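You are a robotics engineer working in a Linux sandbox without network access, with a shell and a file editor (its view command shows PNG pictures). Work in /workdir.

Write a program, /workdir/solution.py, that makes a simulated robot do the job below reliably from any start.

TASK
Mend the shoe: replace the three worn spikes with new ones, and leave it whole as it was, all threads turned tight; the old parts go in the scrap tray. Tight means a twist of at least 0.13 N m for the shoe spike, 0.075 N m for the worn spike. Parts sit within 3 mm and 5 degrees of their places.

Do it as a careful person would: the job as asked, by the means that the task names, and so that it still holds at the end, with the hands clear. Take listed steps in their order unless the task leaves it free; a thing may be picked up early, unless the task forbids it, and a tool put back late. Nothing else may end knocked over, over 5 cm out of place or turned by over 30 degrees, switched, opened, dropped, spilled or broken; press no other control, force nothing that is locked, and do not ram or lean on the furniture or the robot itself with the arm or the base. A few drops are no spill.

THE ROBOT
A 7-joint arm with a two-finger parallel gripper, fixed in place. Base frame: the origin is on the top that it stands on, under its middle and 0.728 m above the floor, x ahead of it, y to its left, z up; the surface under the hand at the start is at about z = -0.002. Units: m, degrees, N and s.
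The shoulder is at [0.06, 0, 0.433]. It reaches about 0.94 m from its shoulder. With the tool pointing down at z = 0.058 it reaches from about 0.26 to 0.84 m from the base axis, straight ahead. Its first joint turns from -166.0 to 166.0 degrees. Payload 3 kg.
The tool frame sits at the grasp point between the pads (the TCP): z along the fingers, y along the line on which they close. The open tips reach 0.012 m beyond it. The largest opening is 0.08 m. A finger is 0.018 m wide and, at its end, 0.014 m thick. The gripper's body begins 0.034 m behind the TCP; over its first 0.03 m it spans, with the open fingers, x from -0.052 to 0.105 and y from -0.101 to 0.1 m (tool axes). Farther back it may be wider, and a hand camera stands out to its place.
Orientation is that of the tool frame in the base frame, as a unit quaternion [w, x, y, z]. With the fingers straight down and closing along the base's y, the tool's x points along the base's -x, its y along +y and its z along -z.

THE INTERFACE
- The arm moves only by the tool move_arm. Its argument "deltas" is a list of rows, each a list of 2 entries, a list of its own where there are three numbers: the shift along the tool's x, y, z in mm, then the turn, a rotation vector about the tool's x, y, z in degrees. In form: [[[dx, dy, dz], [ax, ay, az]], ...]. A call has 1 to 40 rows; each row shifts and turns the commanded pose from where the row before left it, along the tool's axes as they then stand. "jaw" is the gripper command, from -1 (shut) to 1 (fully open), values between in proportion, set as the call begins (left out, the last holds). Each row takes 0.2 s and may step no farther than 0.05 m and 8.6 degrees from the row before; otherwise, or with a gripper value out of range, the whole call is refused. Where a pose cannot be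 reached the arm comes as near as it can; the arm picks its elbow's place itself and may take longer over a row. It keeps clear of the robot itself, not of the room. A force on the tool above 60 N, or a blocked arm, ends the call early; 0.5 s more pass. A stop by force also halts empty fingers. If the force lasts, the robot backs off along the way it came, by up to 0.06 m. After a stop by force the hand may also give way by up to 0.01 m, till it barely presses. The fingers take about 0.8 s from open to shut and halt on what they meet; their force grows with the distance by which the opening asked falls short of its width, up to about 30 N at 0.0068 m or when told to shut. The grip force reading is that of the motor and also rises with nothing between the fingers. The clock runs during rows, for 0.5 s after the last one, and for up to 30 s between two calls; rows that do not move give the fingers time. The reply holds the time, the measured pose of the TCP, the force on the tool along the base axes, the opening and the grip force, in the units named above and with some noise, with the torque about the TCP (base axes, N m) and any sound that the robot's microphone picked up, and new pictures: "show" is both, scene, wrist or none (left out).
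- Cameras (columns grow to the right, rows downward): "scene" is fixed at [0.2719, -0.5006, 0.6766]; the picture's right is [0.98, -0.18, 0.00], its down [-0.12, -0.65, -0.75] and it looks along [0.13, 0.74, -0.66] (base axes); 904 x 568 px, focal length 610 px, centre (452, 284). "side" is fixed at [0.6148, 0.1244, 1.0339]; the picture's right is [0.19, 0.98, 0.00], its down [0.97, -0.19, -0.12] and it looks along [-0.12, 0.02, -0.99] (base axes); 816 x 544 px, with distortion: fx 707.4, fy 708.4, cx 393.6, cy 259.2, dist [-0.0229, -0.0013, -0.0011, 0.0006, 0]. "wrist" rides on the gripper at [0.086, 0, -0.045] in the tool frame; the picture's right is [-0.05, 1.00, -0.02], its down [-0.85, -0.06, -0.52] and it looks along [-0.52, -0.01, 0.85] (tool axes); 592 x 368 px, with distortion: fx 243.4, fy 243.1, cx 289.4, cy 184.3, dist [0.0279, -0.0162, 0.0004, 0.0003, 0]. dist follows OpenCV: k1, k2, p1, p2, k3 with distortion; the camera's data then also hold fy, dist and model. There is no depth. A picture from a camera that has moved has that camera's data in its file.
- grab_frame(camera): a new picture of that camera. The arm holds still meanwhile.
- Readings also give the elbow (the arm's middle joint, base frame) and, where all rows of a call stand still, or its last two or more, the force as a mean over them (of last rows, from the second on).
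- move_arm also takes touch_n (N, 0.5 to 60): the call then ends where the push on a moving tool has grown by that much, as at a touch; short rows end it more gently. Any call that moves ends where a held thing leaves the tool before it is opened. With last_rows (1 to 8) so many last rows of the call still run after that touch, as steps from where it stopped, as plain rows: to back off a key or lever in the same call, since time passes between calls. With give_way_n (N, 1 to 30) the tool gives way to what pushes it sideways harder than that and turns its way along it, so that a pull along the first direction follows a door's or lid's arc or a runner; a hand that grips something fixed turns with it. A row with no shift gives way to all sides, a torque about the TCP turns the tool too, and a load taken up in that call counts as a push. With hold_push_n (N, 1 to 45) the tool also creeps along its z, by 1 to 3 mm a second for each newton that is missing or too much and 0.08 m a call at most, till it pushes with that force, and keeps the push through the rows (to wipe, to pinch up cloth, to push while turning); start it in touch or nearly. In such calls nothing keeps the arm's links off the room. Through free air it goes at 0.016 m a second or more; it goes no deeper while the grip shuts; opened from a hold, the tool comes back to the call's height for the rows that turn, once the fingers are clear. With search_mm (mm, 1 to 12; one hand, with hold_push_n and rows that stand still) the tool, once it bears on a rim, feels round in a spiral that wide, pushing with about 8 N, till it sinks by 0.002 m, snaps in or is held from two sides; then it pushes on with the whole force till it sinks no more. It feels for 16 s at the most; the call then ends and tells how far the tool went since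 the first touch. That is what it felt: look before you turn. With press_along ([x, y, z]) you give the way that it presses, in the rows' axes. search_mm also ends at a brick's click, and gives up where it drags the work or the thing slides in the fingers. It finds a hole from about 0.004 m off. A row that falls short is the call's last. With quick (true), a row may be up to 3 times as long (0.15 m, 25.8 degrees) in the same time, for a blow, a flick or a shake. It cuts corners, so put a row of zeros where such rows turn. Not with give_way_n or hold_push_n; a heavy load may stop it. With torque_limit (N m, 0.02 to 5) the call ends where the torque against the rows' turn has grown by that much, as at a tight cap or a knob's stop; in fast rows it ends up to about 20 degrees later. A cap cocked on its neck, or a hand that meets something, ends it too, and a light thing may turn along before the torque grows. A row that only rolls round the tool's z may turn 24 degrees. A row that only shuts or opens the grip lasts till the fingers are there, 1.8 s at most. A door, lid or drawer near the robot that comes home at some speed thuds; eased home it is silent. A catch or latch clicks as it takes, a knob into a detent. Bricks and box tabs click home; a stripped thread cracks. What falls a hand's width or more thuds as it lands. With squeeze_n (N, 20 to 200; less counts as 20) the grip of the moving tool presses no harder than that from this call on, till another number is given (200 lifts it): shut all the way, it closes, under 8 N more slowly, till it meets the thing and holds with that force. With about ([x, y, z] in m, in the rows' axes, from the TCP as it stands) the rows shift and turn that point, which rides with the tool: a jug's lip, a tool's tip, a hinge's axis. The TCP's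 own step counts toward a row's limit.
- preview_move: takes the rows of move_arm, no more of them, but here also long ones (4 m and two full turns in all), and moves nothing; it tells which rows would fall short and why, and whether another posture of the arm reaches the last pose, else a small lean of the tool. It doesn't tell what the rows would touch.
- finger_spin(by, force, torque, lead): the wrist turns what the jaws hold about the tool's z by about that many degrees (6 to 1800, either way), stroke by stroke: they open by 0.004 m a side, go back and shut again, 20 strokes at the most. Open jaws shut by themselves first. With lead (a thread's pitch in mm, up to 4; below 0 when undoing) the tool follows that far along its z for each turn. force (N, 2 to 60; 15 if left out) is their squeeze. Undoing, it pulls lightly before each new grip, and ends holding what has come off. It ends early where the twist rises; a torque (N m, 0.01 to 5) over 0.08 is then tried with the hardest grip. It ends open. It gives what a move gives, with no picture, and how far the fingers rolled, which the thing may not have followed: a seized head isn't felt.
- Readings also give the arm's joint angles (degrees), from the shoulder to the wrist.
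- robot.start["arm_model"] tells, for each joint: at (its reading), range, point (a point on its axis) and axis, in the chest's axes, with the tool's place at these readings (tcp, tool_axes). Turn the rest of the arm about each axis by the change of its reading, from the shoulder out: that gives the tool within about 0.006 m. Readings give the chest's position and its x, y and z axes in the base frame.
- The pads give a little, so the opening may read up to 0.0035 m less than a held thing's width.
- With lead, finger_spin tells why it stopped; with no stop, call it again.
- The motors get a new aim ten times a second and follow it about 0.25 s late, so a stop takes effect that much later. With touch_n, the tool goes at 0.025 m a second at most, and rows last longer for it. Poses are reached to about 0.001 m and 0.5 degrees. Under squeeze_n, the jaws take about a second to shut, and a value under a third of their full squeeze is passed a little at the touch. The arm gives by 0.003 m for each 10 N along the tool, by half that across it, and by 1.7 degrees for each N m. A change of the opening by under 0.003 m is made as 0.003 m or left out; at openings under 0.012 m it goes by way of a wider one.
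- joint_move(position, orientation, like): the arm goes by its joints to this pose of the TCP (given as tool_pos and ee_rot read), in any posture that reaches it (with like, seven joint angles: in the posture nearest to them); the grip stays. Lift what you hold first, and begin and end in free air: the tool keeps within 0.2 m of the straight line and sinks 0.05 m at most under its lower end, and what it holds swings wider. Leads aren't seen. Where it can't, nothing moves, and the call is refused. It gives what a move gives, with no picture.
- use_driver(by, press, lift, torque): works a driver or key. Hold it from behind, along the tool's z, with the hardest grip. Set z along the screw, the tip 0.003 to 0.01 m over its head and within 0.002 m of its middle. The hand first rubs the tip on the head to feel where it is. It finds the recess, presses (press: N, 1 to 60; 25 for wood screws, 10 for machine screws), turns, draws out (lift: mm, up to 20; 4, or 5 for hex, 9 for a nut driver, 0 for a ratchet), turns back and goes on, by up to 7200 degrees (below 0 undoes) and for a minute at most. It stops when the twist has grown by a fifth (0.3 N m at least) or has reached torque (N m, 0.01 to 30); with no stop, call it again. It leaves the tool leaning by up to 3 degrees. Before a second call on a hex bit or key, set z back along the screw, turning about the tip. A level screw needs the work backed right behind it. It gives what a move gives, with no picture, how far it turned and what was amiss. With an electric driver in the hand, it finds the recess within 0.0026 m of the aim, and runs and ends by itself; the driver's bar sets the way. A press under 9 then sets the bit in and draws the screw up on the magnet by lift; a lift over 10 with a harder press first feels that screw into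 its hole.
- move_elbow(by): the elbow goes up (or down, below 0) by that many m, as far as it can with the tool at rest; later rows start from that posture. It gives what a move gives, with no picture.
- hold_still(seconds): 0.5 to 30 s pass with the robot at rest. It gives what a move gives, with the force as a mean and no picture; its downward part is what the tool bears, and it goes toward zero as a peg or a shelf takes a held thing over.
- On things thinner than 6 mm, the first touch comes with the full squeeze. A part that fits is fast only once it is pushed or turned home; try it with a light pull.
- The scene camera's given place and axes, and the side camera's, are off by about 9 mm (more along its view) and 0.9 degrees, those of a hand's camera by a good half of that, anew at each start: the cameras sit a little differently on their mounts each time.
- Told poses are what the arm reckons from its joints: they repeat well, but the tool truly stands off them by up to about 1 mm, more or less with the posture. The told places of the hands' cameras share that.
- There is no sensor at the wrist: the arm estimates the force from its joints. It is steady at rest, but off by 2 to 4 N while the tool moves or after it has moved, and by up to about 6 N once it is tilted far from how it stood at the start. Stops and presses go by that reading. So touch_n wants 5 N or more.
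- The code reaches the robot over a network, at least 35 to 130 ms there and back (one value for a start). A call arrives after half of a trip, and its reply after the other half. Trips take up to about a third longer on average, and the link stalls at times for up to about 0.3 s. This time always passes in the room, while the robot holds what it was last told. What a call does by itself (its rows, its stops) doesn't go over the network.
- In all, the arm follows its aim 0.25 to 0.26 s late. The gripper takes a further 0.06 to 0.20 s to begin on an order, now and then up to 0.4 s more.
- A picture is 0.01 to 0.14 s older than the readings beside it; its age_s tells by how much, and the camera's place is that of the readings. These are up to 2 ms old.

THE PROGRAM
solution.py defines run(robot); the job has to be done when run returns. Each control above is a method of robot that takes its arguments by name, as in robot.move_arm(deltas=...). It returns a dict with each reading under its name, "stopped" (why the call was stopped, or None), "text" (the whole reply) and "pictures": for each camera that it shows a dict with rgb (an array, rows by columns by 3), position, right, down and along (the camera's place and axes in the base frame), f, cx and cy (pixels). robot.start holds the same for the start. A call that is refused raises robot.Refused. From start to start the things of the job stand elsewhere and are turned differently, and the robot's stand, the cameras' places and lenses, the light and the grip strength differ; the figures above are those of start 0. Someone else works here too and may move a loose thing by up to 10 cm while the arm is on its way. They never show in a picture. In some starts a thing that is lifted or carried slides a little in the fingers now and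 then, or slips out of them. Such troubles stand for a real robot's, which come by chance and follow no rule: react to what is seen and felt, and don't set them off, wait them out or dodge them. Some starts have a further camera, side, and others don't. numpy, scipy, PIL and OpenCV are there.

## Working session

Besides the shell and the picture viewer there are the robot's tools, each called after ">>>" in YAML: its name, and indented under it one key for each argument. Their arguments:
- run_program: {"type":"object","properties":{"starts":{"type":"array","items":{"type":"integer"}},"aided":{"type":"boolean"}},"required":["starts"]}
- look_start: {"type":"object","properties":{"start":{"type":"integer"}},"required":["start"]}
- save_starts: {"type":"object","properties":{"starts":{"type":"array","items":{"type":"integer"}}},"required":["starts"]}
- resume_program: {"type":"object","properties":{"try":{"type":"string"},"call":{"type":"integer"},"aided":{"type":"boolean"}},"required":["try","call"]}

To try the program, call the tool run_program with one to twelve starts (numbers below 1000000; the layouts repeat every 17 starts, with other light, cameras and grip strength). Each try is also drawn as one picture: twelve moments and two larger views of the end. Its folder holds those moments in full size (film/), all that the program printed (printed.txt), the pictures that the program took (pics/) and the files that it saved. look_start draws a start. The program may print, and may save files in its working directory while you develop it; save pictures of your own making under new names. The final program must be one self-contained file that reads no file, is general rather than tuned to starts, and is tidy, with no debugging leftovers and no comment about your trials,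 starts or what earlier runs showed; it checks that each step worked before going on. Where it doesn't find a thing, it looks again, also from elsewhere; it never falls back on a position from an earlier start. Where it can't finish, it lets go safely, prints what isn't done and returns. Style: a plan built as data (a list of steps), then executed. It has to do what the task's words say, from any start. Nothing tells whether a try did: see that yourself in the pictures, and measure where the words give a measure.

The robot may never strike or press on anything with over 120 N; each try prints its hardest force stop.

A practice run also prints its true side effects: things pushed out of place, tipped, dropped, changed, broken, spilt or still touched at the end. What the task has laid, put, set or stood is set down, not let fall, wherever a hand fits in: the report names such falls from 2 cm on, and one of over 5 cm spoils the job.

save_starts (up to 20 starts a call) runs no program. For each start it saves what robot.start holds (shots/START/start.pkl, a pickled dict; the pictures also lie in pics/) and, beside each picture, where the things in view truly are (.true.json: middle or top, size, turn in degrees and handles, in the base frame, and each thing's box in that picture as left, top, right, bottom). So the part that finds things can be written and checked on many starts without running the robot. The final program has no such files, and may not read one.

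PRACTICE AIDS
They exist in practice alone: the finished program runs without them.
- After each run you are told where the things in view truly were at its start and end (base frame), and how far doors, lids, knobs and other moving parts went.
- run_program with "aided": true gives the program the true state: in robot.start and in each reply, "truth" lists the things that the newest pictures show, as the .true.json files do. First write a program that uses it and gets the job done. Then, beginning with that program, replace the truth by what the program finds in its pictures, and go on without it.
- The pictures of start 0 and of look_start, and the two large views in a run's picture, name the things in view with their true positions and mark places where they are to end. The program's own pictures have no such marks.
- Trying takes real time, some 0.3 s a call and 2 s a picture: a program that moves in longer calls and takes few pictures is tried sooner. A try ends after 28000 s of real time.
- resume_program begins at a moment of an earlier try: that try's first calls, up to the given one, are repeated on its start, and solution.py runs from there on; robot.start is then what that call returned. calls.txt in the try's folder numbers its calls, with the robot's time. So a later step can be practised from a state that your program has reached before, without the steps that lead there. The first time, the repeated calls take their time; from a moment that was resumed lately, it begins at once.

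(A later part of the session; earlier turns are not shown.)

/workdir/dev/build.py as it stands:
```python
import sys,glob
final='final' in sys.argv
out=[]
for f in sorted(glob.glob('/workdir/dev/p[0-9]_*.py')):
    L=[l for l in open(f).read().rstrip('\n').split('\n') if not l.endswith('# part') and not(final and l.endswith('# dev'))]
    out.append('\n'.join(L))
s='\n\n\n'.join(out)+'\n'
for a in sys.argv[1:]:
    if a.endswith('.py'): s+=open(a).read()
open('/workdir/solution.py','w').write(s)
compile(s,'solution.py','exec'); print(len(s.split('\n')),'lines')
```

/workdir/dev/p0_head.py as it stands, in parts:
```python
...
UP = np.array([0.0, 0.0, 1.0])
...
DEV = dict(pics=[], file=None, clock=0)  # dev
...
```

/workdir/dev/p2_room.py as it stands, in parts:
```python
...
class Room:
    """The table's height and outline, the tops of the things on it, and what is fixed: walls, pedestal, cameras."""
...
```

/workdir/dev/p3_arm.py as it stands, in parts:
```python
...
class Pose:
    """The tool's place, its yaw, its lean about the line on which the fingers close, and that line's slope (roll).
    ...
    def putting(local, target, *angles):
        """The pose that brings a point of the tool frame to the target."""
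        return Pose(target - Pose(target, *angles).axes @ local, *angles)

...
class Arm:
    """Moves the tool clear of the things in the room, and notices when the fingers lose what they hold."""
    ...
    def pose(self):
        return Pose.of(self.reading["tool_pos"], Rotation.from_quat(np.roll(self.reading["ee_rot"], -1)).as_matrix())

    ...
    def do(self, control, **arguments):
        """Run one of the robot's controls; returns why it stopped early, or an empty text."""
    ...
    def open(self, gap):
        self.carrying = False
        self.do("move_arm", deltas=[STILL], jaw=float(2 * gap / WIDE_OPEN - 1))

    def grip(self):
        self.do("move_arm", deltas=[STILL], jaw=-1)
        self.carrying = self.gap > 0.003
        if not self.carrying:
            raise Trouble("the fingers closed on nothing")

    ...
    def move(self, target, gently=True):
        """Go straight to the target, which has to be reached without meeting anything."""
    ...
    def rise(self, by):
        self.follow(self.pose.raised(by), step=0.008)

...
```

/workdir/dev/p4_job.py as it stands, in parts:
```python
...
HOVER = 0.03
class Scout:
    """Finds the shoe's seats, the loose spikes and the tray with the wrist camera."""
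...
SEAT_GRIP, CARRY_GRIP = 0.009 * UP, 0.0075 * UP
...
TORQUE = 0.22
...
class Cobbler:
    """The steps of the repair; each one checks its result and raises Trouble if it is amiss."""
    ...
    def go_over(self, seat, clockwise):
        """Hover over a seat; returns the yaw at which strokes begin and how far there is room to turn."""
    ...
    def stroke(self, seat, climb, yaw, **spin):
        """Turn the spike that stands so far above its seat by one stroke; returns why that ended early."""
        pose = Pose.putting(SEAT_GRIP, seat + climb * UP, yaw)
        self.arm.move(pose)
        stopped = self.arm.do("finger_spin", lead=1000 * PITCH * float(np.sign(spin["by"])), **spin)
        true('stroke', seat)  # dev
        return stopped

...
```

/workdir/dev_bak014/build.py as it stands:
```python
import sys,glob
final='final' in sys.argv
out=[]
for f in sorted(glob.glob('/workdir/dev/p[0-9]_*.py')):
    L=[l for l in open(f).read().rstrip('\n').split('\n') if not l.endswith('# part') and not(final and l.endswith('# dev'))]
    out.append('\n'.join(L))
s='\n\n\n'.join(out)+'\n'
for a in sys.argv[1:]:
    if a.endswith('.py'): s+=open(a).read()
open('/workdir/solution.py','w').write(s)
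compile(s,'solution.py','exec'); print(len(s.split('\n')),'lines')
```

```bash
cd /workdir; tail -45 runs/006_start0/solution.py; cut -c1-210 runs/006_start0/printed.txt
```

```text
            s.call('move_arm',deltas=rows[:40],**k); rows=rows[40:]
        if not k.get('quiet'): print('   err',((s.p-p)*1000).round(2),Rot.from_matrix(s.R.T@R).as_rotvec(degrees=True).round(2))
        return s.last
    def jaw(s,j,**k): return s.call('move_arm',deltas=[[[0,0,0],[0,0,0]]],jaw=j,**k)
    def snap(s,tag,cam='wrist'):
        r=s.r.grab_frame(camera=cam)
        s.n+=1
        pickle.dump(dict(r=r,last={k:v for k,v in s.last.items() if k!='pictures'}),open(f'snap_{s.n:02d}_{tag}.pkl','wb'))
        return r
def near(r,c,name='shoe spike'):
    t=min([t for t in r['truth'] if t['name']==name],key=lambda t:np.linalg.norm(np.array(t['centre'])-c))
    return {k:t[k] for k in('centre','yaw','tilt','foot_top_z')}
def pad():
    print(('.'*99+'\n')*0+' '*3000)
def run(robot):
    a=Arm(robot)
    a.call('hold_still',seconds=0.5,quiet=True)
    s=np.array([0.471,0.123,0.126])
    def tq(n=16):
        v=[a.call('hold_still',seconds=0.5,quiet=True)['wrist_torque'][2] for i in range(n)]
        return round(np.mean(v),3),round(np.std(v),3)
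    def yaw(): return round(np.degrees(np.arctan2(-a.R[1,0],-a.R[0,0])),1)
    def sweep(s,name,steps):
        for d in steps:
            r=a.call('move_arm',deltas=[[[0,0,0],[0,0,d]]],quiet=True)
            t0=r['wrist_torque'][2]; y0=near(r,s,name)['yaw']
            t=tq()
            print(name,d,'hand',yaw(),'tq',t0,*t,'yaw',y0,near(a.last,s,name)['yaw'])
    a.go(s+[0,0,0.005],down(0),touch_n=6,step=0.001,quiet=True)
    r=a.call('finger_spin',by=720,lead=3.0,force=30,torque=0.2)
    print(near(r,s),tq(),near(a.last,s))
    a.jaw(-1,quiet=True)
    print(near(a.last,s),tq(),near(a.last,s))
    sweep(s,'shoe spike',[0.5]*8+[-0.5]*12+[-2]*6+[2]*12)
    a.jaw(-0.2,quiet=True)
    print(near(a.last,s),tq(),near(a.last,s))
    s=np.array([0.536, 0.115, 0.126])
    a.go(a.p+[0,0,0.03],quiet=True)
    a.go(s+[0,0,0.04],down(0),quiet=True)
    a.go(s+[0,0,0.0115],down(0),quiet=True)
    print(tq())
    a.jaw(-1,quiet=True)
    sweep(s,'shoe spike',[0]+[1]*8+[-1]*12)
    a.jaw(-0.2,quiet=True)
    pad()
>> finger_spin {'by': 720, 'lead': 3.0, 'force': 30, 'torque': 0.2}
   clock: 124.5 | tool_pos: [0.4714, 0.1229, 0.1366] | ee_rot: [0.0, -0.091, 0.996, -0.001] | mean force: [-0.08, 2.49, 0.99] | wrist_torque: [-0.2, 0.02, -0.01] | finger_gap: 0.0302 | grip_force: 0.1 | joint a
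{'centre': [0.471, 0.123, 0.126], 'yaw': 7.0, 'tilt': 0, 'foot_top_z': [0.119, 0.132]} (np.float64(-0.006), np.float64(0.006)) {'centre': [0.471, 0.123, 0.126], 'yaw': 7.0, 'tilt': 0, 'foot_top_z': [0.119, 0.13
{'centre': [0.471, 0.123, 0.126], 'yaw': 7.0, 'tilt': 0, 'foot_top_z': [0.119, 0.132]} (np.float64(0.012), np.float64(0.008)) {'centre': [0.471, 0.123, 0.126], 'yaw': 7.0, 'tilt': 0, 'foot_top_z': [0.119, 0.132
shoe spike 0.5 hand 10.1 tq 0.09 0.076 0.009 yaw 7.0 7.0
shoe spike 0.5 hand 9.6 tq 0.12 0.087 0.01 yaw 6.0 6.0
shoe spike 0.5 hand 9.2 tq 0.22 0.218 0.034 yaw 6.0 6.0
shoe spike 0.5 hand 8.8 tq 0.31 0.25 0.034 yaw 6.0 6.0
shoe spike 0.5 hand 7.9 tq 0.29 0.16 0.022 yaw 6.0 6.0
shoe spike 0.5 hand 7.6 tq 0.3 0.235 0.042 yaw 6.0 6.0
shoe spike 0.5 hand 7.3 tq 0.32 0.274 0.035 yaw 6.0 6.0
shoe spike 0.5 hand 6.4 tq 0.44 0.254 0.035 yaw 6.0 6.0
shoe spike -0.5 hand 6.9 tq 0.03 0.066 0.024 yaw 7.0 7.0
shoe spike -0.5 hand 7.2 tq 0.06 0.094 0.021 yaw 7.0 7.0
shoe spike -0.5 hand 7.8 tq 0.06 0.089 0.017 yaw 7.0 7.0
shoe spike -0.5 hand 8.3 tq 0.03 0.079 0.016 yaw 7.0 7.0
shoe spike -0.5 hand 8.7 tq 0.0 0.052 0.029 yaw 8.0 8.0
shoe spike -0.5 hand 9.1 tq 0.01 0.056 0.023 yaw 8.0 8.0
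shoe spike -0.5 hand 9.9 tq -0.03 0.022 0.016 yaw 9.0 9.0
shoe spike -0.5 hand 10.2 tq -0.05 0.018 0.019 yaw 9.0 9.0
shoe spike -0.5 hand 10.7 tq -0.04 0.014 0.024 yaw 9.0 9.0
shoe spike -0.5 hand 11.3 tq -0.02 0.02 0.022 yaw 10.0 10.0
shoe spike -0.5 hand 11.7 tq 0.01 0.029 0.016 yaw 10.0 10.0
shoe spike -0.5 hand 12.2 tq -0.05 -0.002 0.021 yaw 10.0 10.0
shoe spike -2 hand 14.4 tq -0.07 -0.013 0.018 yaw 12.0 12.0
shoe spike -2 hand 16.1 tq 0.0 0.038 0.023 yaw 14.0 14.0
shoe spike -2 hand 18.4 tq -0.01 0.027 0.012 yaw 16.0 16.0
shoe spike -2 hand 20.1 tq -0.02 -0.002 0.009 yaw 18.0 18.0
shoe spike -2 hand 22.1 tq -0.06 -0.018 0.016 yaw 20.0 20.0
shoe spike -2 hand 24.5 tq 0.02 0.056 0.014 yaw 22.0 22.0
shoe spike 2 hand 22.5 tq 0.13 0.105 0.009 yaw 20.0 20.0
shoe spike 2 hand 20.6 tq 0.05 0.039 0.008 yaw 18.0 18.0
shoe spike 2 hand 18.6 tq 0.07 0.044 0.009 yaw 16.0 16.0
shoe spike 2 hand 16.6 tq 0.12 0.107 0.012 yaw 14.0 14.0
shoe spike 2 hand 14.6 tq 0.18 0.133 0.021 yaw 12.0 12.0
shoe spike 2 hand 12.6 tq 0.12 0.088 0.016 yaw 10.0 10.0
shoe spike 2 hand 10.6 tq 0.08 0.056 0.012 yaw 8.0 8.0
shoe spike 2 hand 8.5 tq 0.15 0.134 0.015 yaw 6.0 6.0
shoe spike 2 hand 6.7 tq 0.3 0.152 0.053 yaw 6.0 6.0
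shoe spike 2 hand 4.4 tq 0.4 0.101 0.053 yaw 6.0 6.0
shoe spike 2 hand 2.4 tq 0.37 0.118 0.022 yaw 6.0 6.0
shoe spike 2 hand 0.6 tq 0.36 0.228 0.042 yaw 6.0 6.0
{'centre': [0.471, 0.123, 0.126], 'yaw': 6.0, 'tilt': 0, 'foot_top_z': [0.119, 0.132]} (np.float64(0.119), np.float64(0.006)) {'centre': [0.471, 0.123, 0.126], 'yaw': 6.0, 'tilt': 0, 'foot_top_z': [0.119, 0.132
(np.float64(0.076), np.float64(0.006))
shoe spike 0 hand 0.1 tq 0.03 -0.008 0.034 yaw -140.0 -140.0
shoe spike 1 hand -0.9 tq 0.05 0.003 0.031 yaw -140.0 -139.0
shoe spike 1 hand -1.8 tq 0.02 -0.049 0.017 yaw -140.0 -139.0
shoe spike 1 hand -2.9 tq 0.11 0.012 0.008 yaw -140.0 -139.0
shoe spike 1 hand -3.7 tq 0.12 0.021 0.006 yaw -139.0 -139.0
shoe spike 1 hand -4.7 tq 0.05 0.034 0.009 yaw -140.0 -140.0
shoe spike 1 hand -5.7 tq 0.07 0.06 0.006 yaw -140.0 -140.0
shoe spike 1 hand -6.7 tq 0.38 0.098 0.006 yaw -140.0 -140.0
shoe spike 1 hand -7.7 tq 0.46 0.087 0.023 yaw -140.0 -140.0
shoe spike -1 hand -6.7 tq -0.06 0.061 0.012 yaw -140.0 -140.0
shoe spike -1 hand -5.7 tq -0.03 0.087 0.015 yaw -139.0 -139.0
shoe spike -1 hand -4.7 tq -0.05 0.022 0.012 yaw -139.0 -139.0
shoe spike -1 hand -3.7 tq -0.04 -0.026 0.009 yaw -138.0 -138.0
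shoe spike -1 hand -2.9 tq -0.09 -0.078 0.01 yaw -137.0 -137.0
shoe spike -1 hand -1.9 tq -0.05 -0.026 0.018 yaw -137.0 -137.0
shoe spike -1 hand -1.0 tq -0.06 -0.028 0.007 yaw -136.0 -136.0
shoe spike -1 hand 0.0 tq -0.01 0.013 0.016 yaw -136.0 -136.0
shoe spike -1 hand 1.1 tq 0.02 0.014 0.011 yaw -135.0 -135.0
shoe spike -1 hand 1.9 tq 0.02 0.076 0.015 yaw -134.0 -134.0
shoe spike -1 hand 3.0 tq 0.12 0.099 0.03 yaw -133.0 -132.0
shoe spike -1 hand 4.2 tq 0.0 0.093 0.007 yaw -131.0 -131.0
                                                                                                                                                                                                                  
```

```bash
cd /workdir/dev; cat > x_tq.py <<'EOF'

def job(robot):
    arm = Arm(robot, Room([])); s = Scout(arm); c = Cobbler(s); DEV['scout'] = s
    T = [t for t in robot.start['truth'] if t['name'] in ('shoe spike', 'worn spike') and t['centre'][2] > 0.08]
    key = int(T[0]['yaw']); s.radius = T[0]['size'][0] / 2
    variant = {-134: 'U', -140: 'F', -97: 'M', -95: 'U', -90: 'F', 2: 'M', -2: 'U', -5: 'F', -50: 'M'}[key]
    def yaw(seat):
        t = min([t for t in DEV['truth'] or [] if t['name'] in ('shoe spike', 'worn spike')], key=lambda t: np.linalg.norm(t['centre'] - seat), default=None)
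        return int((t['yaw'] - key + 180) % 360 - 180) if t else None
    def roll(deg, n, **k): 
        y = arm.pose.yaw; st = arm.do('move_arm', deltas=[[[0, 0, 0], [0, 0, deg]]] * n, **k)
        return ('T' if st else '-') + '%.0f' % ((y - arm.pose.yaw + 180) % 360 - 180)
    print('variant', variant)
    for t, L in zip(sorted(T, key=lambda t: t['name']), (0.08, 0.13, 0.18, 0.25, 0.05, 0.08, 0.13)):
        seat = np.array(t['centre']) + 0.24 * s.radius * UP
        arm.open(c.opening); y, sweep = c.go_over(seat, True); pose = Pose.putting(SEAT_GRIP, seat, y - 30); out = []
        arm.move(pose)
        out.append('free ' + roll(-2, 5, torque_limit=L)); arm.move(pose)
        if variant in 'FM':
            c.stroke(seat, 0, y - 30, by=120, force=30, torque=TORQUE); out.append(f"spin {arm.reading['fingers rolled']}@{yaw(seat)}")
        arm.grip(); out.append(f'grip@{yaw(seat)}')
        if variant == 'M':
            out.append('fwd ' + roll(2, 10, torque_limit=TORQUE) + f'@{yaw(seat)}'); arm.open(c.opening); out.append(f'open@{yaw(seat)}'); arm.grip(); out.append(f'grip@{yaw(seat)}')
        for _ in range(3): out.append('back ' + roll(-2, 5, torque_limit=L) + f'@{yaw(seat)}')
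        print(t['name'][0], L, *out, sep=' | ')
        arm.open(c.opening); arm.rise(HOVER)
EOF
python build.py x_tq.py; python -c "
for l in (14,16,5,7,8,11,12,15,1): print(5100+l,(5100+l)%17,end=', ')"
```

```text
1678 lines
5114 14, 5116 16, 5105 5, 5107 7, 5108 8, 5111 11, 5112 12, 5115 15, 5101 1, 
```

>>> run_program:
  starts: [5114,5116,5105,5107,5108,5111]
  aided: true

```text
start 5114: the program ran to its end; ended at 112 s after 84 calls; force stops 0; side effects: spike was turned back after it was tightened; picture: runs/032_start5114/film.png
truly, at the start (base frame, m): shoe spike middle [0.243, 0.699, 0.004], turned -81.0 degrees; shoe spike middle [0.24, 0.388, 0.132], turned -134.0 degrees; shoe spike middle [0.278, 0.35, 0.132], turned -134.0 degrees; shoe spike middle [0.274, 0.42, 0.132], turned -134.0 degrees; shoe spike middle [0.171, 0.309, 0.004], turned -179.0 degrees; shoe spike middle [0.289, 0.272, 0.004], turned 39.0 degrees; shoe spike middle [0.391, 0.472, 0.132], turned -134.0 degrees; worn spike middle [0.228, 0.338, 0.132], turned -134.0 degrees; worn spike middle [0.358, 0.503, 0.132], turned -134.0 degrees; worn spike middle [0.31, 0.386, 0.132], turned -134.0 degrees; spike scrap top [0.5, 0.627, 0.001], turned -134.0 degrees
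truly, at the end (base frame, m): shoe spike middle [0.243, 0.699, 0.004], turned -81.0 degrees; shoe spike middle [0.24, 0.388, 0.133], turned -111.0 degrees; shoe spike middle [0.278, 0.35, 0.133], turned -111.0 degrees; shoe spike middle [0.274, 0.42, 0.133], turned -104.0 degrees; shoe spike middle [0.171, 0.309, 0.004], turned -179.0 degrees; shoe spike middle [0.289, 0.272, 0.004], turned 39.0 degrees; shoe spike middle [0.391, 0.472, 0.133], turned -104.0 degrees; worn spike middle [0.228, 0.338, 0.133], turned -129.0 degrees; worn spike middle [0.358, 0.503, 0.133], turned -131.0 degrees; worn spike middle [0.31, 0.386, 0.133], turned -113.0 degrees; spike scrap top [0.5, 0.627, 0.001], turned -134.0 degrees; spike block middle [0.114, 0.22, 0.003], turned -80.0 degrees; scrap tray middle [0.5, 0.627, 0.007], turned -134.0 degrees
variant U
s | 0.08 | free T-3 | grip@0 | back --10@10 | back T-3@13 | back --10@23
s | 0.13 | free --10 | grip@0 | back T-4@4 | back --10@13 | back --10@23
s | 0.18 | free --10 | grip@0 | back --10@10 | back --10@20 | back --10@30
s | 0.25 | free --10 | grip@0 | back --10@10 | back --10@20 | back --10@30
w | 0.05 | free --10 | grip@0 | back T-1@1 | back T-2@2 | back T-2@4
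w | 0.08 | free --10 | grip@0 | back T-1@1 | back T-1@2 | back T-1@3
w | 0.13 | free T-4 | grip@0 | back T-2@1 | back --10@11 | back --10@21
clock 112 cpu 1 real 57 pics 0

start 5116: the program ran to its end; ended at 191 s after 98 calls; force stops 0; side effects: spike was turned back after it was tightened; picture: runs/032_start5116/film.png
truly, at the start (base frame, m): shoe spike middle [0.351, -0.155, 0.005], turned -120.0 degrees; shoe spike middle [0.42, 0.104, 0.145], turned -140.0 degrees; shoe spike middle [0.457, 0.06, 0.145], turned -140.0 degrees; shoe spike middle [0.388, -0.045, 0.005], turned 162.0 degrees; shoe spike middle [0.495, 0.095, 0.145], turned -140.0 degrees; shoe spike middle [0.265, -0.081, 0.005], turned 125.0 degrees; shoe spike middle [0.592, 0.179, 0.145], turned -140.0 degrees; worn spike middle [0.402, 0.051, 0.145], turned -140.0 degrees; worn spike middle [0.461, 0.136, 0.145], turned -140.0 degrees; worn spike middle [0.56, 0.217, 0.145], turned -140.0 degrees; spike scrap top [0.755, 0.319, 0.001], turned -97.0 degrees
truly, at the end (base frame, m): shoe spike middle [0.351, -0.155, 0.005], turned -120.0 degrees; shoe spike middle [0.42, 0.104, 0.145], turned -137.0 degrees; shoe spike middle [0.457, 0.06, 0.145], turned -133.0 degrees; shoe spike middle [0.388, -0.045, 0.005], turned 162.0 degrees; shoe spike middle [0.495, 0.095, 0.145], turned -108.0 degrees; shoe spike middle [0.265, -0.081, 0.005], turned 125.0 degrees; shoe spike middle [0.592, 0.179, 0.145], turned -108.0 degrees; worn spike middle [0.402, 0.051, 0.145], turned -126.0 degrees; worn spike middle [0.461, 0.136, 0.145], turned -136.0 degrees; worn spike middle [0.56, 0.217, 0.145], turned -135.0 degrees; spike scrap top [0.755, 0.319, 0.001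], turned -97.0 degrees; scrap tray middle [0.755, 0.319, 0.009], turned -97.0 degrees; spike block middle [0.24, -0.006, 0.004], turned -23.0 degrees
variant F
s | 0.08 | free --10 | spin 0.0@1 | grip@1 | back T-1@2 | back T-0@2 | back T-1@4
s | 0.13 | free --10 | spin 2.0@3 | grip@3 | back T-1@3 | back T-1@4 | back T-3@7
s | 0.18 | free --10 | spin 2.0@2 | grip@2 | back --10@11 | back --10@22 | back --10@32
s | 0.25 | free --10 | spin 1.0@2 | grip@2 | back --10@12 | back --10@22 | back --10@32
w | 0.05 | free T-4 | spin 2.0@0 | grip@0 | back T-2@2 | back T-6@8 | back T-5@14
w | 0.08 | free T-1 | spin 2.0@0 | grip@0 | back T-1@1 | back T-1@2 | back T-1@4
w | 0.13 | free --10 | spin 2.0@1 | grip@1 | back T-1@2 | back T-2@4 | back T-1@5
clock 191 cpu 1 real 100 pics 0

start 5105: the program ran to its end; ended at 218 s after 119 calls; force stops 0; side effects: spike was turned back after it was tightened; picture: runs/032_start5105/film.png
truly, at the start (base frame, m): shoe spike middle [0.288, 0.354, 0.152], turned -97.0 degrees; shoe spike middle [0.264, 0.408, 0.152], turned -97.0 degrees; shoe spike middle [0.325, 0.401, 0.152], turned -97.0 degrees; shoe spike middle [0.413, 0.431, 0.003], turned -111.0 degrees; shoe spike middle [0.101, 0.506, 0.003], turned -155.0 degrees; shoe spike middle [0.429, 0.274, 0.003], turned 143.0 degrees; shoe spike middle [0.344, 0.592, 0.152], turned -97.0 degrees; worn spike middle [0.291, 0.598, 0.152], turned -97.0 degrees; worn spike middle [0.272, 0.463, 0.152], turned -97.0 degrees; worn spike middle [0.329, 0.456, 0.152], turned -97.0 degrees; spike scrap top [0.162, 0.654, -0.001], turned 134.0 degrees; scrap tray middle [0.162, 0.654, 0.007], turned 134.0 degrees; spike block middle [0.209, 0.233, 0.003], turned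 22.0 degrees
truly, at the end (base frame, m): shoe spike middle [0.288, 0.354, 0.152], turned -94.0 degrees; shoe spike middle [0.264, 0.408, 0.153], turned -66.0 degrees; shoe spike middle [0.325, 0.401, 0.153], turned -67.0 degrees; shoe spike middle [0.413, 0.431, 0.003], turned -111.0 degrees; shoe spike middle [0.101, 0.506, 0.003], turned -155.0 degrees; shoe spike middle [0.429, 0.274, 0.003], turned 143.0 degrees; shoe spike middle [0.344, 0.592, 0.153], turned -67.0 degrees; worn spike middle [0.291, 0.598, 0.152], turned -93.0 degrees; worn spike middle [0.272, 0.463, 0.152], turned -92.0 degrees; worn spike middle [0.329, 0.456, 0.152], turned -85.0 degrees; spike scrap top [0.162, 0.654, -0.001], turned 134.0 degrees; spike block middle [0.209, 0.233, 0.003], turned 22.0 degrees; scrap tray middle [0.162, 0.654, 0.007], turned 134.0 degrees
variant M
s | 0.08 | free --10 | spin 1.0@2 | grip@2 | fwd T2@0 | open@0 | grip@0 | back T-1@1 | back T-2@3 | back T-1@3
s | 0.13 | free --10 | spin 1.0@2 | grip@2 | fwd T2@1 | open@1 | grip@1 | back --10@11 | back --10@21 | back --10@31
s | 0.18 | free --10 | spin 1.0@2 | grip@2 | fwd T3@0 | open@0 | grip@0 | back --10@10 | back --10@20 | back --10@30
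s | 0.25 | free --10 | spin 1.0@4 | grip@4 | fwd T4@0 | open@0 | grip@0 | back --10@10 | back --10@20 | back --10@30
w | 0.05 | free T-2 | spin 2.0@0 | grip@0 | fwd T1@-1 | open@0 | grip@0 | back T-1@1 | back T-1@2 | back T-1@4
w | 0.08 | free --10 | spin 2.0@1 | grip@1 | fwd T2@-1 | open@0 | grip@0 | back T-1@1 | back T-1@3 | back T-2@4
w | 0.13 | free --10 | spin 2.0@0 | grip@0 | fwd T1@0 | open@0 | grip@0 | back T-3@3 | back T-3@6 | back T-5@12
clock 218 cpu 1 real 114 pics 0

start 5107: the program ran to its end; ended at 104 s after 84 calls; force stops 0; side effects: spike was turned back after it was tightened; picture: runs/032_start5107/film.png
truly, at the start (base frame, m): shoe spike middle [0.246, 0.323, 0.143], turned -95.0 degrees; shoe spike middle [0.472, 0.207, 0.005], turned 99.0 degrees; shoe spike middle [0.278, 0.367, 0.143], turned -95.0 degrees; shoe spike middle [0.116, 0.418, 0.005], turned -137.0 degrees; shoe spike middle [0.507, 0.406, 0.005], turned -71.0 degrees; shoe spike middle [0.24, 0.548, 0.143], turned -95.0 degrees; shoe spike middle [0.289, 0.544, 0.143], turned -95.0 degrees; worn spike middle [0.281, 0.418, 0.143], turned -95.0 degrees; worn spike middle [0.228, 0.423, 0.143], turned -95.0 degrees; worn spike middle [0.222, 0.372, 0.143], turned -95.0 degrees; spike scrap top [0.262, 0.722, 0.002], turned -61.0 degrees
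truly, at the end (base frame, m): shoe spike middle [0.246, 0.323, 0.143], turned -92.0 degrees; shoe spike middle [0.472, 0.207, 0.005], turned 99.0 degrees; shoe spike middle [0.278, 0.367, 0.144], turned -90.0 degrees; shoe spike middle [0.116, 0.418, 0.005], turned -137.0 degrees; shoe spike middle [0.507, 0.406, 0.005], turned -71.0 degrees; shoe spike middle [0.24, 0.548, 0.144], turned -73.0 degrees; shoe spike middle [0.289, 0.544, 0.144], turned -65.0 degrees; worn spike middle [0.281, 0.418, 0.143], turned -92.0 degrees; worn spike middle [0.228, 0.423, 0.144], turned -90.0 degrees; worn spike middle [0.222, 0.372, 0.144], turned -89.0 degrees; spike scrap top [0.262, 0.722, 0.002], turned -61.0 degrees; spike block middle [0.234, 0.12, 0.005], turned -19.0 degrees; scrap tray middle [0.262, 0.722, 0.009], turned -61.0 degrees
variant U
s | 0.08 | free T-10 | grip@0 | back T-0@1 | back T-1@2 | back T-1@3
s | 0.13 | free --10 | grip@0 | back T-3@3 | back T-1@4 | back T-1@6
s | 0.18 | free --10 | grip@0 | back T-6@5 | back --10@14 | back --10@22
s | 0.25 | free --10 | grip@0 | back --10@10 | back --10@20 | back --10@30
w | 0.05 | free T-10 | grip@0 | back T-1@1 | back T-1@2 | back T-1@3
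w | 0.08 | free T-1 | grip@0 | back T-1@1 | back T-2@3 | back T-2@5
w | 0.13 | free --10 | grip@0 | back T-1@1 | back T-2@3 | back T-2@6
clock 104 cpu 1 real 54 pics 0

start 5108: the program ran to its end; ended at 187 s after 98 calls; force stops 0; side effects: spike was turned back after it was tightened; picture: runs/032_start5108/film.png
truly, at the start (base frame, m): shoe spike middle [0.362, 0.359, 0.133], turned -90.0 degrees; shoe spike middle [0.335, 0.404, 0.133], turned -90.0 degrees; shoe spike middle [0.389, 0.403, 0.133], turned -90.0 degrees; shoe spike middle [0.337, 0.452, 0.133], turned -90.0 degrees; shoe spike middle [0.281, 0.503, 0.003], turned -108.0 degrees; shoe spike middle [0.251, 0.168, 0.003], turned 69.0 degrees; shoe spike middle [0.441, 0.14, 0.003], turned 180.0 degrees; worn spike middle [0.387, 0.451, 0.133], turned -90.0 degrees; worn spike middle [0.34, 0.571, 0.133], turned -90.0 degrees; worn spike middle [0.386, 0.57, 0.133], turned -90.0 degrees; spike scrap top [0.281, 0.74, -0.001], turned -83.0 degrees
truly, at the end (base frame, m): shoe spike middle [0.362, 0.359, 0.133], turned -84.0 degrees; shoe spike middle [0.335, 0.404, 0.133], turned -69.0 degrees; shoe spike middle [0.389, 0.403, 0.133], turned -77.0 degrees; shoe spike middle [0.337, 0.452, 0.133], turned -59.0 degrees; shoe spike middle [0.281, 0.503, 0.003], turned -108.0 degrees; shoe spike middle [0.251, 0.168, 0.003], turned 69.0 degrees; shoe spike middle [0.441, 0.14, 0.003], turned 180.0 degrees; worn spike middle [0.387, 0.451, 0.133], turned -86.0 degrees; worn spike middle [0.34, 0.571, 0.133], turned -86.0 degrees; worn spike middle [0.386, 0.57, 0.133], turned -84.0 degrees; spike scrap top [0.281, 0.74, -0.001], turned -83.0 degrees; scrap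 tray middle [0.281, 0.74, 0.006], turned -83.0 degrees; spike block middle [0.377, 0.248, 0.002], turned 56.0 degrees
variant F
s | 0.08 | free --10 | spin 1.0@3 | grip@3 | back T-2@4 | back T-1@5 | back T-1@6
s | 0.13 | free --10 | spin 2.0@2 | grip@2 | back T-1@3 | back --9@11 | back --10@21
s | 0.18 | free --10 | spin 1.0@1 | grip@1 | back T-2@2 | back T-2@4 | back --10@14
s | 0.25 | free --10 | spin 2.0@1 | grip@1 | back --10@11 | back --10@21 | back --10@31
w | 0.05 | free T-5 | spin 2.0@0 | grip@0 | back T-1@1 | back T-1@2 | back T-2@3
w | 0.08 | free --10 | spin 2.0@0 | grip@0 | back T-1@1 | back T-2@2 | back T-2@4
w | 0.13 | free T-5 | spin 2.0@0 | grip@0 | back T-2@1 | back T-2@3 | back T-2@5
clock 187 cpu 1 real 97 pics 0

start 5111: the program ran to its end; ended at 221 s after 121 calls; force stops 0; side effects: spike was turned back after it was tightened; picture: runs/032_start5111/film.png
truly, at the start (base frame, m): shoe spike middle [0.467, 0.404, 0.152], turned 2.0 degrees; shoe spike middle [0.417, 0.37, 0.152], turned 2.0 degrees; shoe spike middle [0.729, 0.318, -0.001], turned 7.0 degrees; shoe spike middle [0.361, 0.37, 0.152], turned 2.0 degrees; shoe spike middle [0.672, 0.42, -0.001], turned -58.0 degrees; shoe spike middle [0.684, 0.514, -0.001], turned -59.0 degrees; shoe spike middle [0.219, 0.421, 0.152], turned 2.0 degrees; worn spike middle [0.358, 0.429, 0.152], turned 2.0 degrees; worn spike middle [0.414, 0.433, 0.152], turned 2.0 degrees; worn spike middle [0.221, 0.367, 0.152], turned 2.0 degrees; spike scrap top [0.036, 0.465, -0.004], turned 14.0 degrees
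truly, at the end (base frame, m): shoe spike middle [0.467, 0.404, 0.152], turned 12.0 degrees; shoe spike middle [0.417, 0.37, 0.152], turned 33.0 degrees; shoe spike middle [0.729, 0.318, -0.001], turned 7.0 degrees; shoe spike middle [0.361, 0.37, 0.152], turned 28.0 degrees; shoe spike middle [0.672, 0.42, -0.001], turned -58.0 degrees; shoe spike middle [0.684, 0.514, -0.001], turned -59.0 degrees; shoe spike middle [0.219, 0.421, 0.152], turned 26.0 degrees; worn spike middle [0.358, 0.429, 0.152], turned 6.0 degrees; worn spike middle [0.414, 0.433, 0.152], turned 7.0 degrees; worn spike middle [0.221, 0.367, 0.152], turned 17.0 degrees; spike scrap top [0.036, 0.465, -0.004], turned 14.0 degrees; scrap tray middle [0.036, 0.465, 0.004], turned 14.0 degrees; spike block middle [0.582, 0.368, -0.001], turned 124.0 degrees
variant M
s | 0.08 | free T-2 | spin 1.0@4 | grip@4 | fwd T4@1 | open@1 | grip@1 | back T-1@2 | back T-1@3 | back T-8@10
s | 0.13 | free --10 | spin 1.0@2 | grip@2 | fwd T2@1 | open@1 | grip@1 | back --10@11 | back --10@21 | back --10@31
s | 0.18 | free --10 | spin 1.0@4 | grip@4 | fwd T4@0 | open@0 | grip@0 | back T-6@6 | back --10@16 | back --10@26
s | 0.25 | free --10 | spin 7.0@4 | grip@4 | fwd T2@3 | open@3 | grip@3 | back T-2@5 | back --10@14 | back --10@24
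w | 0.05 | free T-1 | spin 2.0@0 | grip@0 | fwd T1@-1 | open@0 | grip@0 | back T-1@1 | back T-1@2 | back T-1@4
w | 0.08 | free T-3 | spin 2.0@2 | grip@2 | fwd T2@0 | open@0 | grip@0 | back T-1@1 | back T-2@3 | back T-1@5
w | 0.13 | free --10 | spin 2.0@1 | grip@1 | fwd T1@0 | open@0 | grip@0 | back --10@10 | back T-3@13 | back T-2@15
clock 221 cpu 1 real 114 pics 0
```

```bash
cd /workdir/dev; cat > x_tq.py <<'EOF'

def job(robot):
    arm = Arm(robot, Room([])); s = Scout(arm); c = Cobbler(s); DEV['scout'] = s
    T = [t for t in robot.start['truth'] if t['name'] in ('shoe spike',) and t['centre'][2] > 0.08]
    key = int(T[0]['yaw']); s.radius = T[0]['size'][0] / 2
    back = {-134: 5, -140: 6, -97: 7, -95: 8, -90: 10, 2: 12, -2: 15, -5: 0, -50: 0}[key]
    def yaw(seat):
        t = min([t for t in DEV['truth'] or [] if t['name'] in ('shoe spike', 'worn spike')], key=lambda t: np.linalg.norm(t['centre'] - seat), default=None)
        return int((t['yaw'] - key + 180) % 360 - 180) if t else None
    def roll(deg, n, **k): 
        y = arm.pose.yaw; st = arm.do('move_arm', deltas=[[[0, 0, 0], [0, 0, deg]]] * n, **k)
        return ('T' if st else '') + '%.0f' % ((y - arm.pose.yaw + 180) % 360 - 180) + f" tq {arm.reading['wrist_torque'][2]} {arm.reading.get('heard', '')}"
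    for i, t in enumerate(T[:2]):
        seat = np.array(t['centre']) + 0.24 * s.radius * UP
        arm.open(c.opening); y, sweep = c.go_over(seat, True); pose = Pose.putting(SEAT_GRIP, seat, y - 20); out = []
        arm.move(pose); arm.grip(); out.append(f"grip {arm.reading['grip_force']} tq {arm.reading['wrist_torque'][2]}")
        if i == 0:
            for a in ((2, 4), (2, 10), (10, 4)): out.append(roll(*a) + f'@{yaw(seat)}')
        elif back: out.append(roll(-1, back) + f'@{yaw(seat)}')
        arm.open(c.opening); arm.rise(HOVER)
        print(*out, yaw(seat), sep=' | ')
EOF
python build.py x_tq.py
```

```text
1673 lines
```

>>> run_program:
  starts: [5114,5116,5105,5107,5108,5111,5112,5115]
  aided: true

```text
start 5114: the program ran to its end; ended at 29 s after 18 calls; force stops 0; side effects: none; picture: runs/033_start5114/film.png
truly, at the start (base frame, m): shoe spike middle [0.243, 0.699, 0.004], turned -81.0 degrees; shoe spike middle [0.24, 0.388, 0.132], turned -134.0 degrees; shoe spike middle [0.278, 0.35, 0.132], turned -134.0 degrees; shoe spike middle [0.274, 0.42, 0.132], turned -134.0 degrees; shoe spike middle [0.171, 0.309, 0.004], turned -179.0 degrees; shoe spike middle [0.289, 0.272, 0.004], turned 39.0 degrees; shoe spike middle [0.391, 0.472, 0.132], turned -134.0 degrees; worn spike middle [0.228, 0.338, 0.132], turned -134.0 degrees; worn spike middle [0.358, 0.503, 0.132], turned -134.0 degrees; worn spike middle [0.31, 0.386, 0.132], turned -134.0 degrees; spike scrap top [0.5, 0.627, 0.001], turned -134.0 degrees
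truly, at the end (base frame, m): shoe spike middle [0.243, 0.699, 0.004], turned -81.0 degrees; shoe spike middle [0.24, 0.388, 0.132], turned -134.0 degrees; shoe spike middle [0.278, 0.35, 0.133], turned -129.0 degrees; shoe spike middle [0.274, 0.42, 0.132], turned -134.0 degrees; shoe spike middle [0.171, 0.309, 0.004], turned -179.0 degrees; shoe spike middle [0.289, 0.272, 0.004], turned 39.0 degrees; shoe spike middle [0.391, 0.472, 0.132], turned -134.0 degrees; worn spike middle [0.228, 0.338, 0.132], turned -134.0 degrees; worn spike middle [0.358, 0.503, 0.132], turned -134.0 degrees; worn spike middle [0.31, 0.386, 0.132], turned -134.0 degrees; spike scrap top [0.5, 0.627, 0.001], turned -134.0 degrees; spike block middle [0.114, 0.22, 0.003], turned -80.0 degrees; scrap tray middle [0.5, 0.627, 0.007], turned -134.0 degrees
grip 39.2 tq 0.15 | 7 tq 0.6 @0 | 21 tq 0.5 @0 | 40 tq 0.48 @0 | 0
grip 39.5 tq 0.06 | -5 tq -0.04 @4 | 5
clock 29 cpu 0 real 17 pics 0

start 5116: the program ran to its end; ended at 27 s after 18 calls; force stops 0; side effects: none; picture: runs/033_start5116/film.png
truly, at the start (base frame, m): shoe spike middle [0.351, -0.155, 0.005], turned -120.0 degrees; shoe spike middle [0.42, 0.104, 0.145], turned -140.0 degrees; shoe spike middle [0.457, 0.06, 0.145], turned -140.0 degrees; shoe spike middle [0.388, -0.045, 0.005], turned 162.0 degrees; shoe spike middle [0.495, 0.095, 0.145], turned -140.0 degrees; shoe spike middle [0.265, -0.081, 0.005], turned 125.0 degrees; shoe spike middle [0.592, 0.179, 0.145], turned -140.0 degrees; worn spike middle [0.402, 0.051, 0.145], turned -140.0 degrees; worn spike middle [0.461, 0.136, 0.145], turned -140.0 degrees; worn spike middle [0.56, 0.217, 0.145], turned -140.0 degrees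; spike scrap top [0.755, 0.319, 0.001], turned -97.0 degrees
truly, at the end (base frame, m): shoe spike middle [0.351, -0.155, 0.005], turned -120.0 degrees; shoe spike middle [0.42, 0.104, 0.145], turned -140.0 degrees; shoe spike middle [0.457, 0.06, 0.145], turned -134.0 degrees; shoe spike middle [0.388, -0.045, 0.005], turned 162.0 degrees; shoe spike middle [0.495, 0.095, 0.145], turned -140.0 degrees; shoe spike middle [0.265, -0.081, 0.005], turned 125.0 degrees; shoe spike middle [0.592, 0.179, 0.145], turned -140.0 degrees; worn spike middle [0.402, 0.051, 0.145], turned -140.0 degrees; worn spike middle [0.461, 0.136, 0.145], turned -140.0 degrees; worn spike middle [0.56, 0.217, 0.145], turned -140.0 degrees; spike scrap top [0.755, 0.319, 0.001], turned -97.0 degrees; spike block middle [0.24, -0.006, 0.004], turned -23.0 degrees; scrap tray middle [0.755, 0.319, 0.009], turned -97.0 degrees
grip 39.0 tq 0.01 | 7 tq 0.42 @0 | 20 tq 0.54 @0 | 41 tq 0.35 @0 | 0
grip 38.7 tq 0.0 | -6 tq -0.09 @6 | 6
clock 27 cpu 0 real 15 pics 0

start 5105: the program ran to its end; ended at 29 s after 18 calls; force stops 0; side effects: none; picture: runs/033_start5105/film.png
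truly, at the start (base frame, m): shoe spike middle [0.288, 0.354, 0.152], turned -97.0 degrees; shoe spike middle [0.264, 0.408, 0.152], turned -97.0 degrees; shoe spike middle [0.325, 0.401, 0.152], turned -97.0 degrees; shoe spike middle [0.413, 0.431, 0.003], turned -111.0 degrees; shoe spike middle [0.101, 0.506, 0.003], turned -155.0 degrees; shoe spike middle [0.429, 0.274, 0.003], turned 143.0 degrees; shoe spike middle [0.344, 0.592, 0.152], turned -97.0 degrees; worn spike middle [0.291, 0.598, 0.152], turned -97.0 degrees; worn spike middle [0.272, 0.463, 0.152], turned -97.0 degrees; worn spike middle [0.329, 0.456, 0.152], turned -97.0 degrees; spike scrap top [0.162, 0.654, -0.001], turned 134.0 degrees; scrap tray middle [0.162, 0.654, 0.007], turned 134.0 degrees; spike block middle [0.209, 0.233, 0.003], turned 22.0 degrees
truly, at the end (base frame, m): shoe spike middle [0.288, 0.354, 0.152], turned -97.0 degrees; shoe spike middle [0.264, 0.408, 0.152], turned -91.0 degrees; shoe spike middle [0.325, 0.401, 0.152], turned -97.0 degrees; shoe spike middle [0.413, 0.431, 0.003], turned -111.0 degrees; shoe spike middle [0.101, 0.506, 0.003], turned -155.0 degrees; shoe spike middle [0.429, 0.274, 0.003], turned 143.0 degrees; shoe spike middle [0.344, 0.592, 0.152], turned -97.0 degrees; worn spike middle [0.291, 0.598, 0.152], turned -97.0 degrees; worn spike middle [0.272, 0.463, 0.152], turned -97.0 degrees; worn spike middle [0.329, 0.456, 0.152], turned -97.0 degrees; spike scrap top [0.162, 0.654, -0.001], turned 134.0 degrees; spike block middle [0.209, 0.233, 0.003], turned 22.0 degrees; scrap tray middle [0.162, 0.654, 0.007], turned 134.0 degrees
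grip 34.1 tq 0.07 | 7 tq 0.72 @0 | 20 tq 0.81 @0 | 40 tq 0.7 @0 | 0
grip 34.6 tq -0.03 | -7 tq -0.07 @6 | 6
clock 29 cpu 0 real 17 pics 0

start 5107: the program ran to its end; ended at 29 s after 18 calls; force stops 0; side effects: none; picture: runs/033_start5107/film.png
truly, at the start (base frame, m): shoe spike middle [0.246, 0.323, 0.143], turned -95.0 degrees; shoe spike middle [0.472, 0.207, 0.005], turned 99.0 degrees; shoe spike middle [0.278, 0.367, 0.143], turned -95.0 degrees; shoe spike middle [0.116, 0.418, 0.005], turned -137.0 degrees; shoe spike middle [0.507, 0.406, 0.005], turned -71.0 degrees; shoe spike middle [0.24, 0.548, 0.143], turned -95.0 degrees; shoe spike middle [0.289, 0.544, 0.143], turned -95.0 degrees; worn spike middle [0.281, 0.418, 0.143], turned -95.0 degrees; worn spike middle [0.228, 0.423, 0.143], turned -95.0 degrees; worn spike middle [0.222, 0.372, 0.143], turned -95.0 degrees; spike scrap top [0.262, 0.722, 0.002], turned -61.0 degrees
truly, at the end (base frame, m): shoe spike middle [0.246, 0.323, 0.143], turned -95.0 degrees; shoe spike middle [0.472, 0.207, 0.005], turned 99.0 degrees; shoe spike middle [0.278, 0.367, 0.144], turned -87.0 degrees; shoe spike middle [0.116, 0.418, 0.005], turned -137.0 degrees; shoe spike middle [0.507, 0.406, 0.005], turned -71.0 degrees; shoe spike middle [0.24, 0.548, 0.143], turned -95.0 degrees; shoe spike middle [0.289, 0.544, 0.143], turned -95.0 degrees; worn spike middle [0.281, 0.418, 0.143], turned -95.0 degrees; worn spike middle [0.228, 0.423, 0.143], turned -95.0 degrees; worn spike middle [0.222, 0.372, 0.143], turned -95.0 degrees; spike scrap top [0.262, 0.722, 0.002], turned -61.0 degrees; spike block middle [0.234, 0.12, 0.005], turned -19.0 degrees; scrap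 tray middle [0.262, 0.722, 0.009], turned -61.0 degrees
grip 50.0 tq -0.03 | 8 tq 0.06 @0 | 20 tq 0.29 @0 | 40 tq 0.09 @0 | 0
grip 50.3 tq -0.02 | -8 tq -0.1 @8 | 8
clock 29 cpu 0 real 16 pics 0

start 5108: the program ran to its end; ended at 28 s after 18 calls; force stops 0; side effects: none; picture: runs/033_start5108/film.png
truly, at the start (base frame, m): shoe spike middle [0.362, 0.359, 0.133], turned -90.0 degrees; shoe spike middle [0.335, 0.404, 0.133], turned -90.0 degrees; shoe spike middle [0.389, 0.403, 0.133], turned -90.0 degrees; shoe spike middle [0.337, 0.452, 0.133], turned -90.0 degrees; shoe spike middle [0.281, 0.503, 0.003], turned -108.0 degrees; shoe spike middle [0.251, 0.168, 0.003], turned 69.0 degrees; shoe spike middle [0.441, 0.14, 0.003], turned 180.0 degrees; worn spike middle [0.387, 0.451, 0.133], turned -90.0 degrees; worn spike middle [0.34, 0.571, 0.133], turned -90.0 degrees; worn spike middle [0.386, 0.57, 0.133], turned -90.0 degrees; spike scrap top [0.281, 0.74, -0.001], turned -83.0 degrees
truly, at the end (base frame, m): shoe spike middle [0.362, 0.359, 0.133], turned -90.0 degrees; shoe spike middle [0.335, 0.404, 0.133], turned -80.0 degrees; shoe spike middle [0.389, 0.403, 0.133], turned -90.0 degrees; shoe spike middle [0.337, 0.452, 0.133], turned -90.0 degrees; shoe spike middle [0.281, 0.503, 0.003], turned -108.0 degrees; shoe spike middle [0.251, 0.168, 0.003], turned 69.0 degrees; shoe spike middle [0.441, 0.14, 0.003], turned 180.0 degrees; worn spike middle [0.387, 0.451, 0.133], turned -90.0 degrees; worn spike middle [0.34, 0.571, 0.133], turned -90.0 degrees; worn spike middle [0.386, 0.57, 0.133], turned -90.0 degrees; spike scrap top [0.281, 0.74, -0.001], turned -83.0 degrees; spike block middle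 [0.377, 0.248, 0.002], turned 56.0 degrees; scrap tray middle [0.281, 0.74, 0.006], turned -83.0 degrees
grip 34.9 tq 0.22 | 7 tq 0.69 @0 | 21 tq 0.42 @0 | 40 tq 0.64 @0 | 0
grip 35.0 tq 0.01 | -10 tq -0.02 @9 | 10
clock 28 cpu 0 real 17 pics 0

start 5111: the program ran to its end; ended at 29 s after 18 calls; force stops 0; side effects: none; picture: runs/033_start5111/film.png
truly, at the start (base frame, m): shoe spike middle [0.467, 0.404, 0.152], turned 2.0 degrees; shoe spike middle [0.417, 0.37, 0.152], turned 2.0 degrees; shoe spike middle [0.729, 0.318, -0.001], turned 7.0 degrees; shoe spike middle [0.361, 0.37, 0.152], turned 2.0 degrees; shoe spike middle [0.672, 0.42, -0.001], turned -58.0 degrees; shoe spike middle [0.684, 0.514, -0.001], turned -59.0 degrees; shoe spike middle [0.219, 0.421, 0.152], turned 2.0 degrees; worn spike middle [0.358, 0.429, 0.152], turned 2.0 degrees; worn spike middle [0.414, 0.433, 0.152], turned 2.0 degrees; worn spike middle [0.221, 0.367, 0.152], turned 2.0 degrees; spike scrap top [0.036, 0.465, -0.004], turned 14.0 degrees
truly, at the end (base frame, m): shoe spike middle [0.467, 0.404, 0.152], turned 2.0 degrees; shoe spike middle [0.417, 0.37, 0.152], turned 14.0 degrees; shoe spike middle [0.729, 0.318, -0.001], turned 7.0 degrees; shoe spike middle [0.361, 0.37, 0.152], turned 2.0 degrees; shoe spike middle [0.672, 0.42, -0.001], turned -58.0 degrees; shoe spike middle [0.684, 0.514, -0.001], turned -59.0 degrees; shoe spike middle [0.219, 0.421, 0.152], turned 2.0 degrees; worn spike middle [0.358, 0.429, 0.152], turned 2.0 degrees; worn spike middle [0.414, 0.433, 0.152], turned 2.0 degrees; worn spike middle [0.221, 0.367, 0.152], turned 2.0 degrees; spike scrap top [0.036, 0.465, -0.004], turned 14.0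 degrees; spike block middle [0.582, 0.368, -0.001], turned 124.0 degrees; scrap tray middle [0.036, 0.465, 0.004], turned 14.0 degrees
grip 49.4 tq -0.02 | 7 tq 0.79 @0 | 20 tq 0.45 @0 | 40 tq 0.66 @0 | 0
grip 49.8 tq -0.04 | -12 tq -0.14 @12 | 12
clock 29 cpu 0 real 16 pics 0

start 5112: the program ran to its end; ended at 30 s after 18 calls; force stops 0; side effects: none; picture: runs/033_start5112/film.png
truly, at the start (base frame, m): shoe spike middle [0.739, 0.375, 0.004], turned 114.0 degrees; shoe spike middle [0.455, 0.289, 0.141], turned -2.0 degrees; shoe spike middle [0.516, 0.173, 0.004], turned 105.0 degrees; shoe spike middle [0.405, 0.293, 0.141], turned -2.0 degrees; shoe spike middle [0.406, 0.346, 0.141], turned -2.0 degrees; shoe spike middle [0.279, 0.3, 0.141], turned -2.0 degrees; shoe spike middle [0.74, 0.216, 0.004], turned -129.0 degrees; worn spike middle [0.503, 0.316, 0.141], turned -2.0 degrees; worn spike middle [0.457, 0.346, 0.141], turned -2.0 degrees; worn spike middle [0.281, 0.348, 0.141], turned -2.0 degrees; spike scrap top [0.35, 0.149, 0.001], turned -71.0 degrees; scrap tray middle [0.35, 0.149, 0.008], turned -71.0 degrees
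truly, at the end (base frame, m): shoe spike middle [0.739, 0.375, 0.004], turned 114.0 degrees; shoe spike middle [0.455, 0.289, 0.141], turned -2.0 degrees; shoe spike middle [0.516, 0.173, 0.004], turned 105.0 degrees; shoe spike middle [0.405, 0.293, 0.141], turned 12.0 degrees; shoe spike middle [0.406, 0.346, 0.141], turned -2.0 degrees; shoe spike middle [0.279, 0.3, 0.141], turned -2.0 degrees; shoe spike middle [0.74, 0.216, 0.004], turned -129.0 degrees; worn spike middle [0.503, 0.316, 0.141], turned -2.0 degrees; worn spike middle [0.457, 0.346, 0.141], turned -2.0 degrees; worn spike middle [0.281, 0.348, 0.141], turned -2.0 degrees; spike scrap top [0.35, 0.149, 0.001], turned -71.0 degrees; scrap tray middle [0.35, 0.149, 0.008], turned -71.0 degrees; spike block middle [0.663, 0.259, 0.004], turned 90.0 degrees
grip 57.1 tq 0.03 | 7 tq 0.32 @0 | 20 tq 0.46 @0 | 41 tq 0.42 @0 | 0
grip 57.2 tq 0.08 | -15 tq -0.07 @14 | 14
clock 30 cpu 0 real 18 pics 0

start 5115: the program ran to its end; ended at 27 s after 17 calls; force stops 0; side effects: none; picture: runs/033_start5115/film.png
truly, at the start (base frame, m): shoe spike middle [0.466, 0.228, 0.13], turned -5.0 degrees; shoe spike middle [0.614, 0.29, 0.004], turned 137.0 degrees; shoe spike middle [0.397, 0.103, 0.004], turned -128.0 degrees; shoe spike middle [0.376, 0.212, 0.13], turned -5.0 degrees; shoe spike middle [0.646, 0.147, 0.004], turned -140.0 degrees; shoe spike middle [0.261, 0.225, 0.13], turned -5.0 degrees; shoe spike middle [0.265, 0.269, 0.13], turned -5.0 degrees; worn spike middle [0.38, 0.26, 0.13], turned -5.0 degrees; worn spike middle [0.421, 0.206, 0.13], turned -5.0 degrees; worn spike middle [0.426, 0.258, 0.13], turned -5.0 degrees; spike scrap top [0.279, 0.106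, 0.001], turned -104.0 degrees; lid middle [-0.044, 0.564, 0.166], turned 44.0 degrees; scrap tray middle [0.279, 0.106, 0.008], turned -104.0 degrees; air freshener can middle [-0.044, 0.564, 0.084], turned 44.0 degrees
truly, at the end (base frame, m): shoe spike middle [0.466, 0.228, 0.13], turned -5.0 degrees; shoe spike middle [0.614, 0.29, 0.004], turned 137.0 degrees; shoe spike middle [0.397, 0.103, 0.004], turned -128.0 degrees; shoe spike middle [0.376, 0.212, 0.13], turned -5.0 degrees; shoe spike middle [0.646, 0.147, 0.004], turned -140.0 degrees; shoe spike middle [0.261, 0.225, 0.13], turned -5.0 degrees; shoe spike middle [0.265, 0.269, 0.13], turned -5.0 degrees; worn spike middle [0.38, 0.26, 0.13], turned -5.0 degrees; worn spike middle [0.421, 0.206, 0.13], turned -5.0 degrees; worn spike middle [0.426, 0.258, 0.13], turned -5.0 degrees; spike scrap top [0.279, 0.106, 0.001], turned -104.0 degrees; scrap tray middle [0.279, 0.106, 0.008], turned -104.0 degrees; spike block middle [0.613, 0.337, 0.02], turned 157.0 degrees
grip 42.9 tq 0.14 | 8 tq 0.21 @0 | 20 tq 0.33 @0 | 40 tq 0.14 @0 | 0
grip 43.2 tq 0.13 | 0
clock 27 cpu 0 real 16 pics 0
```

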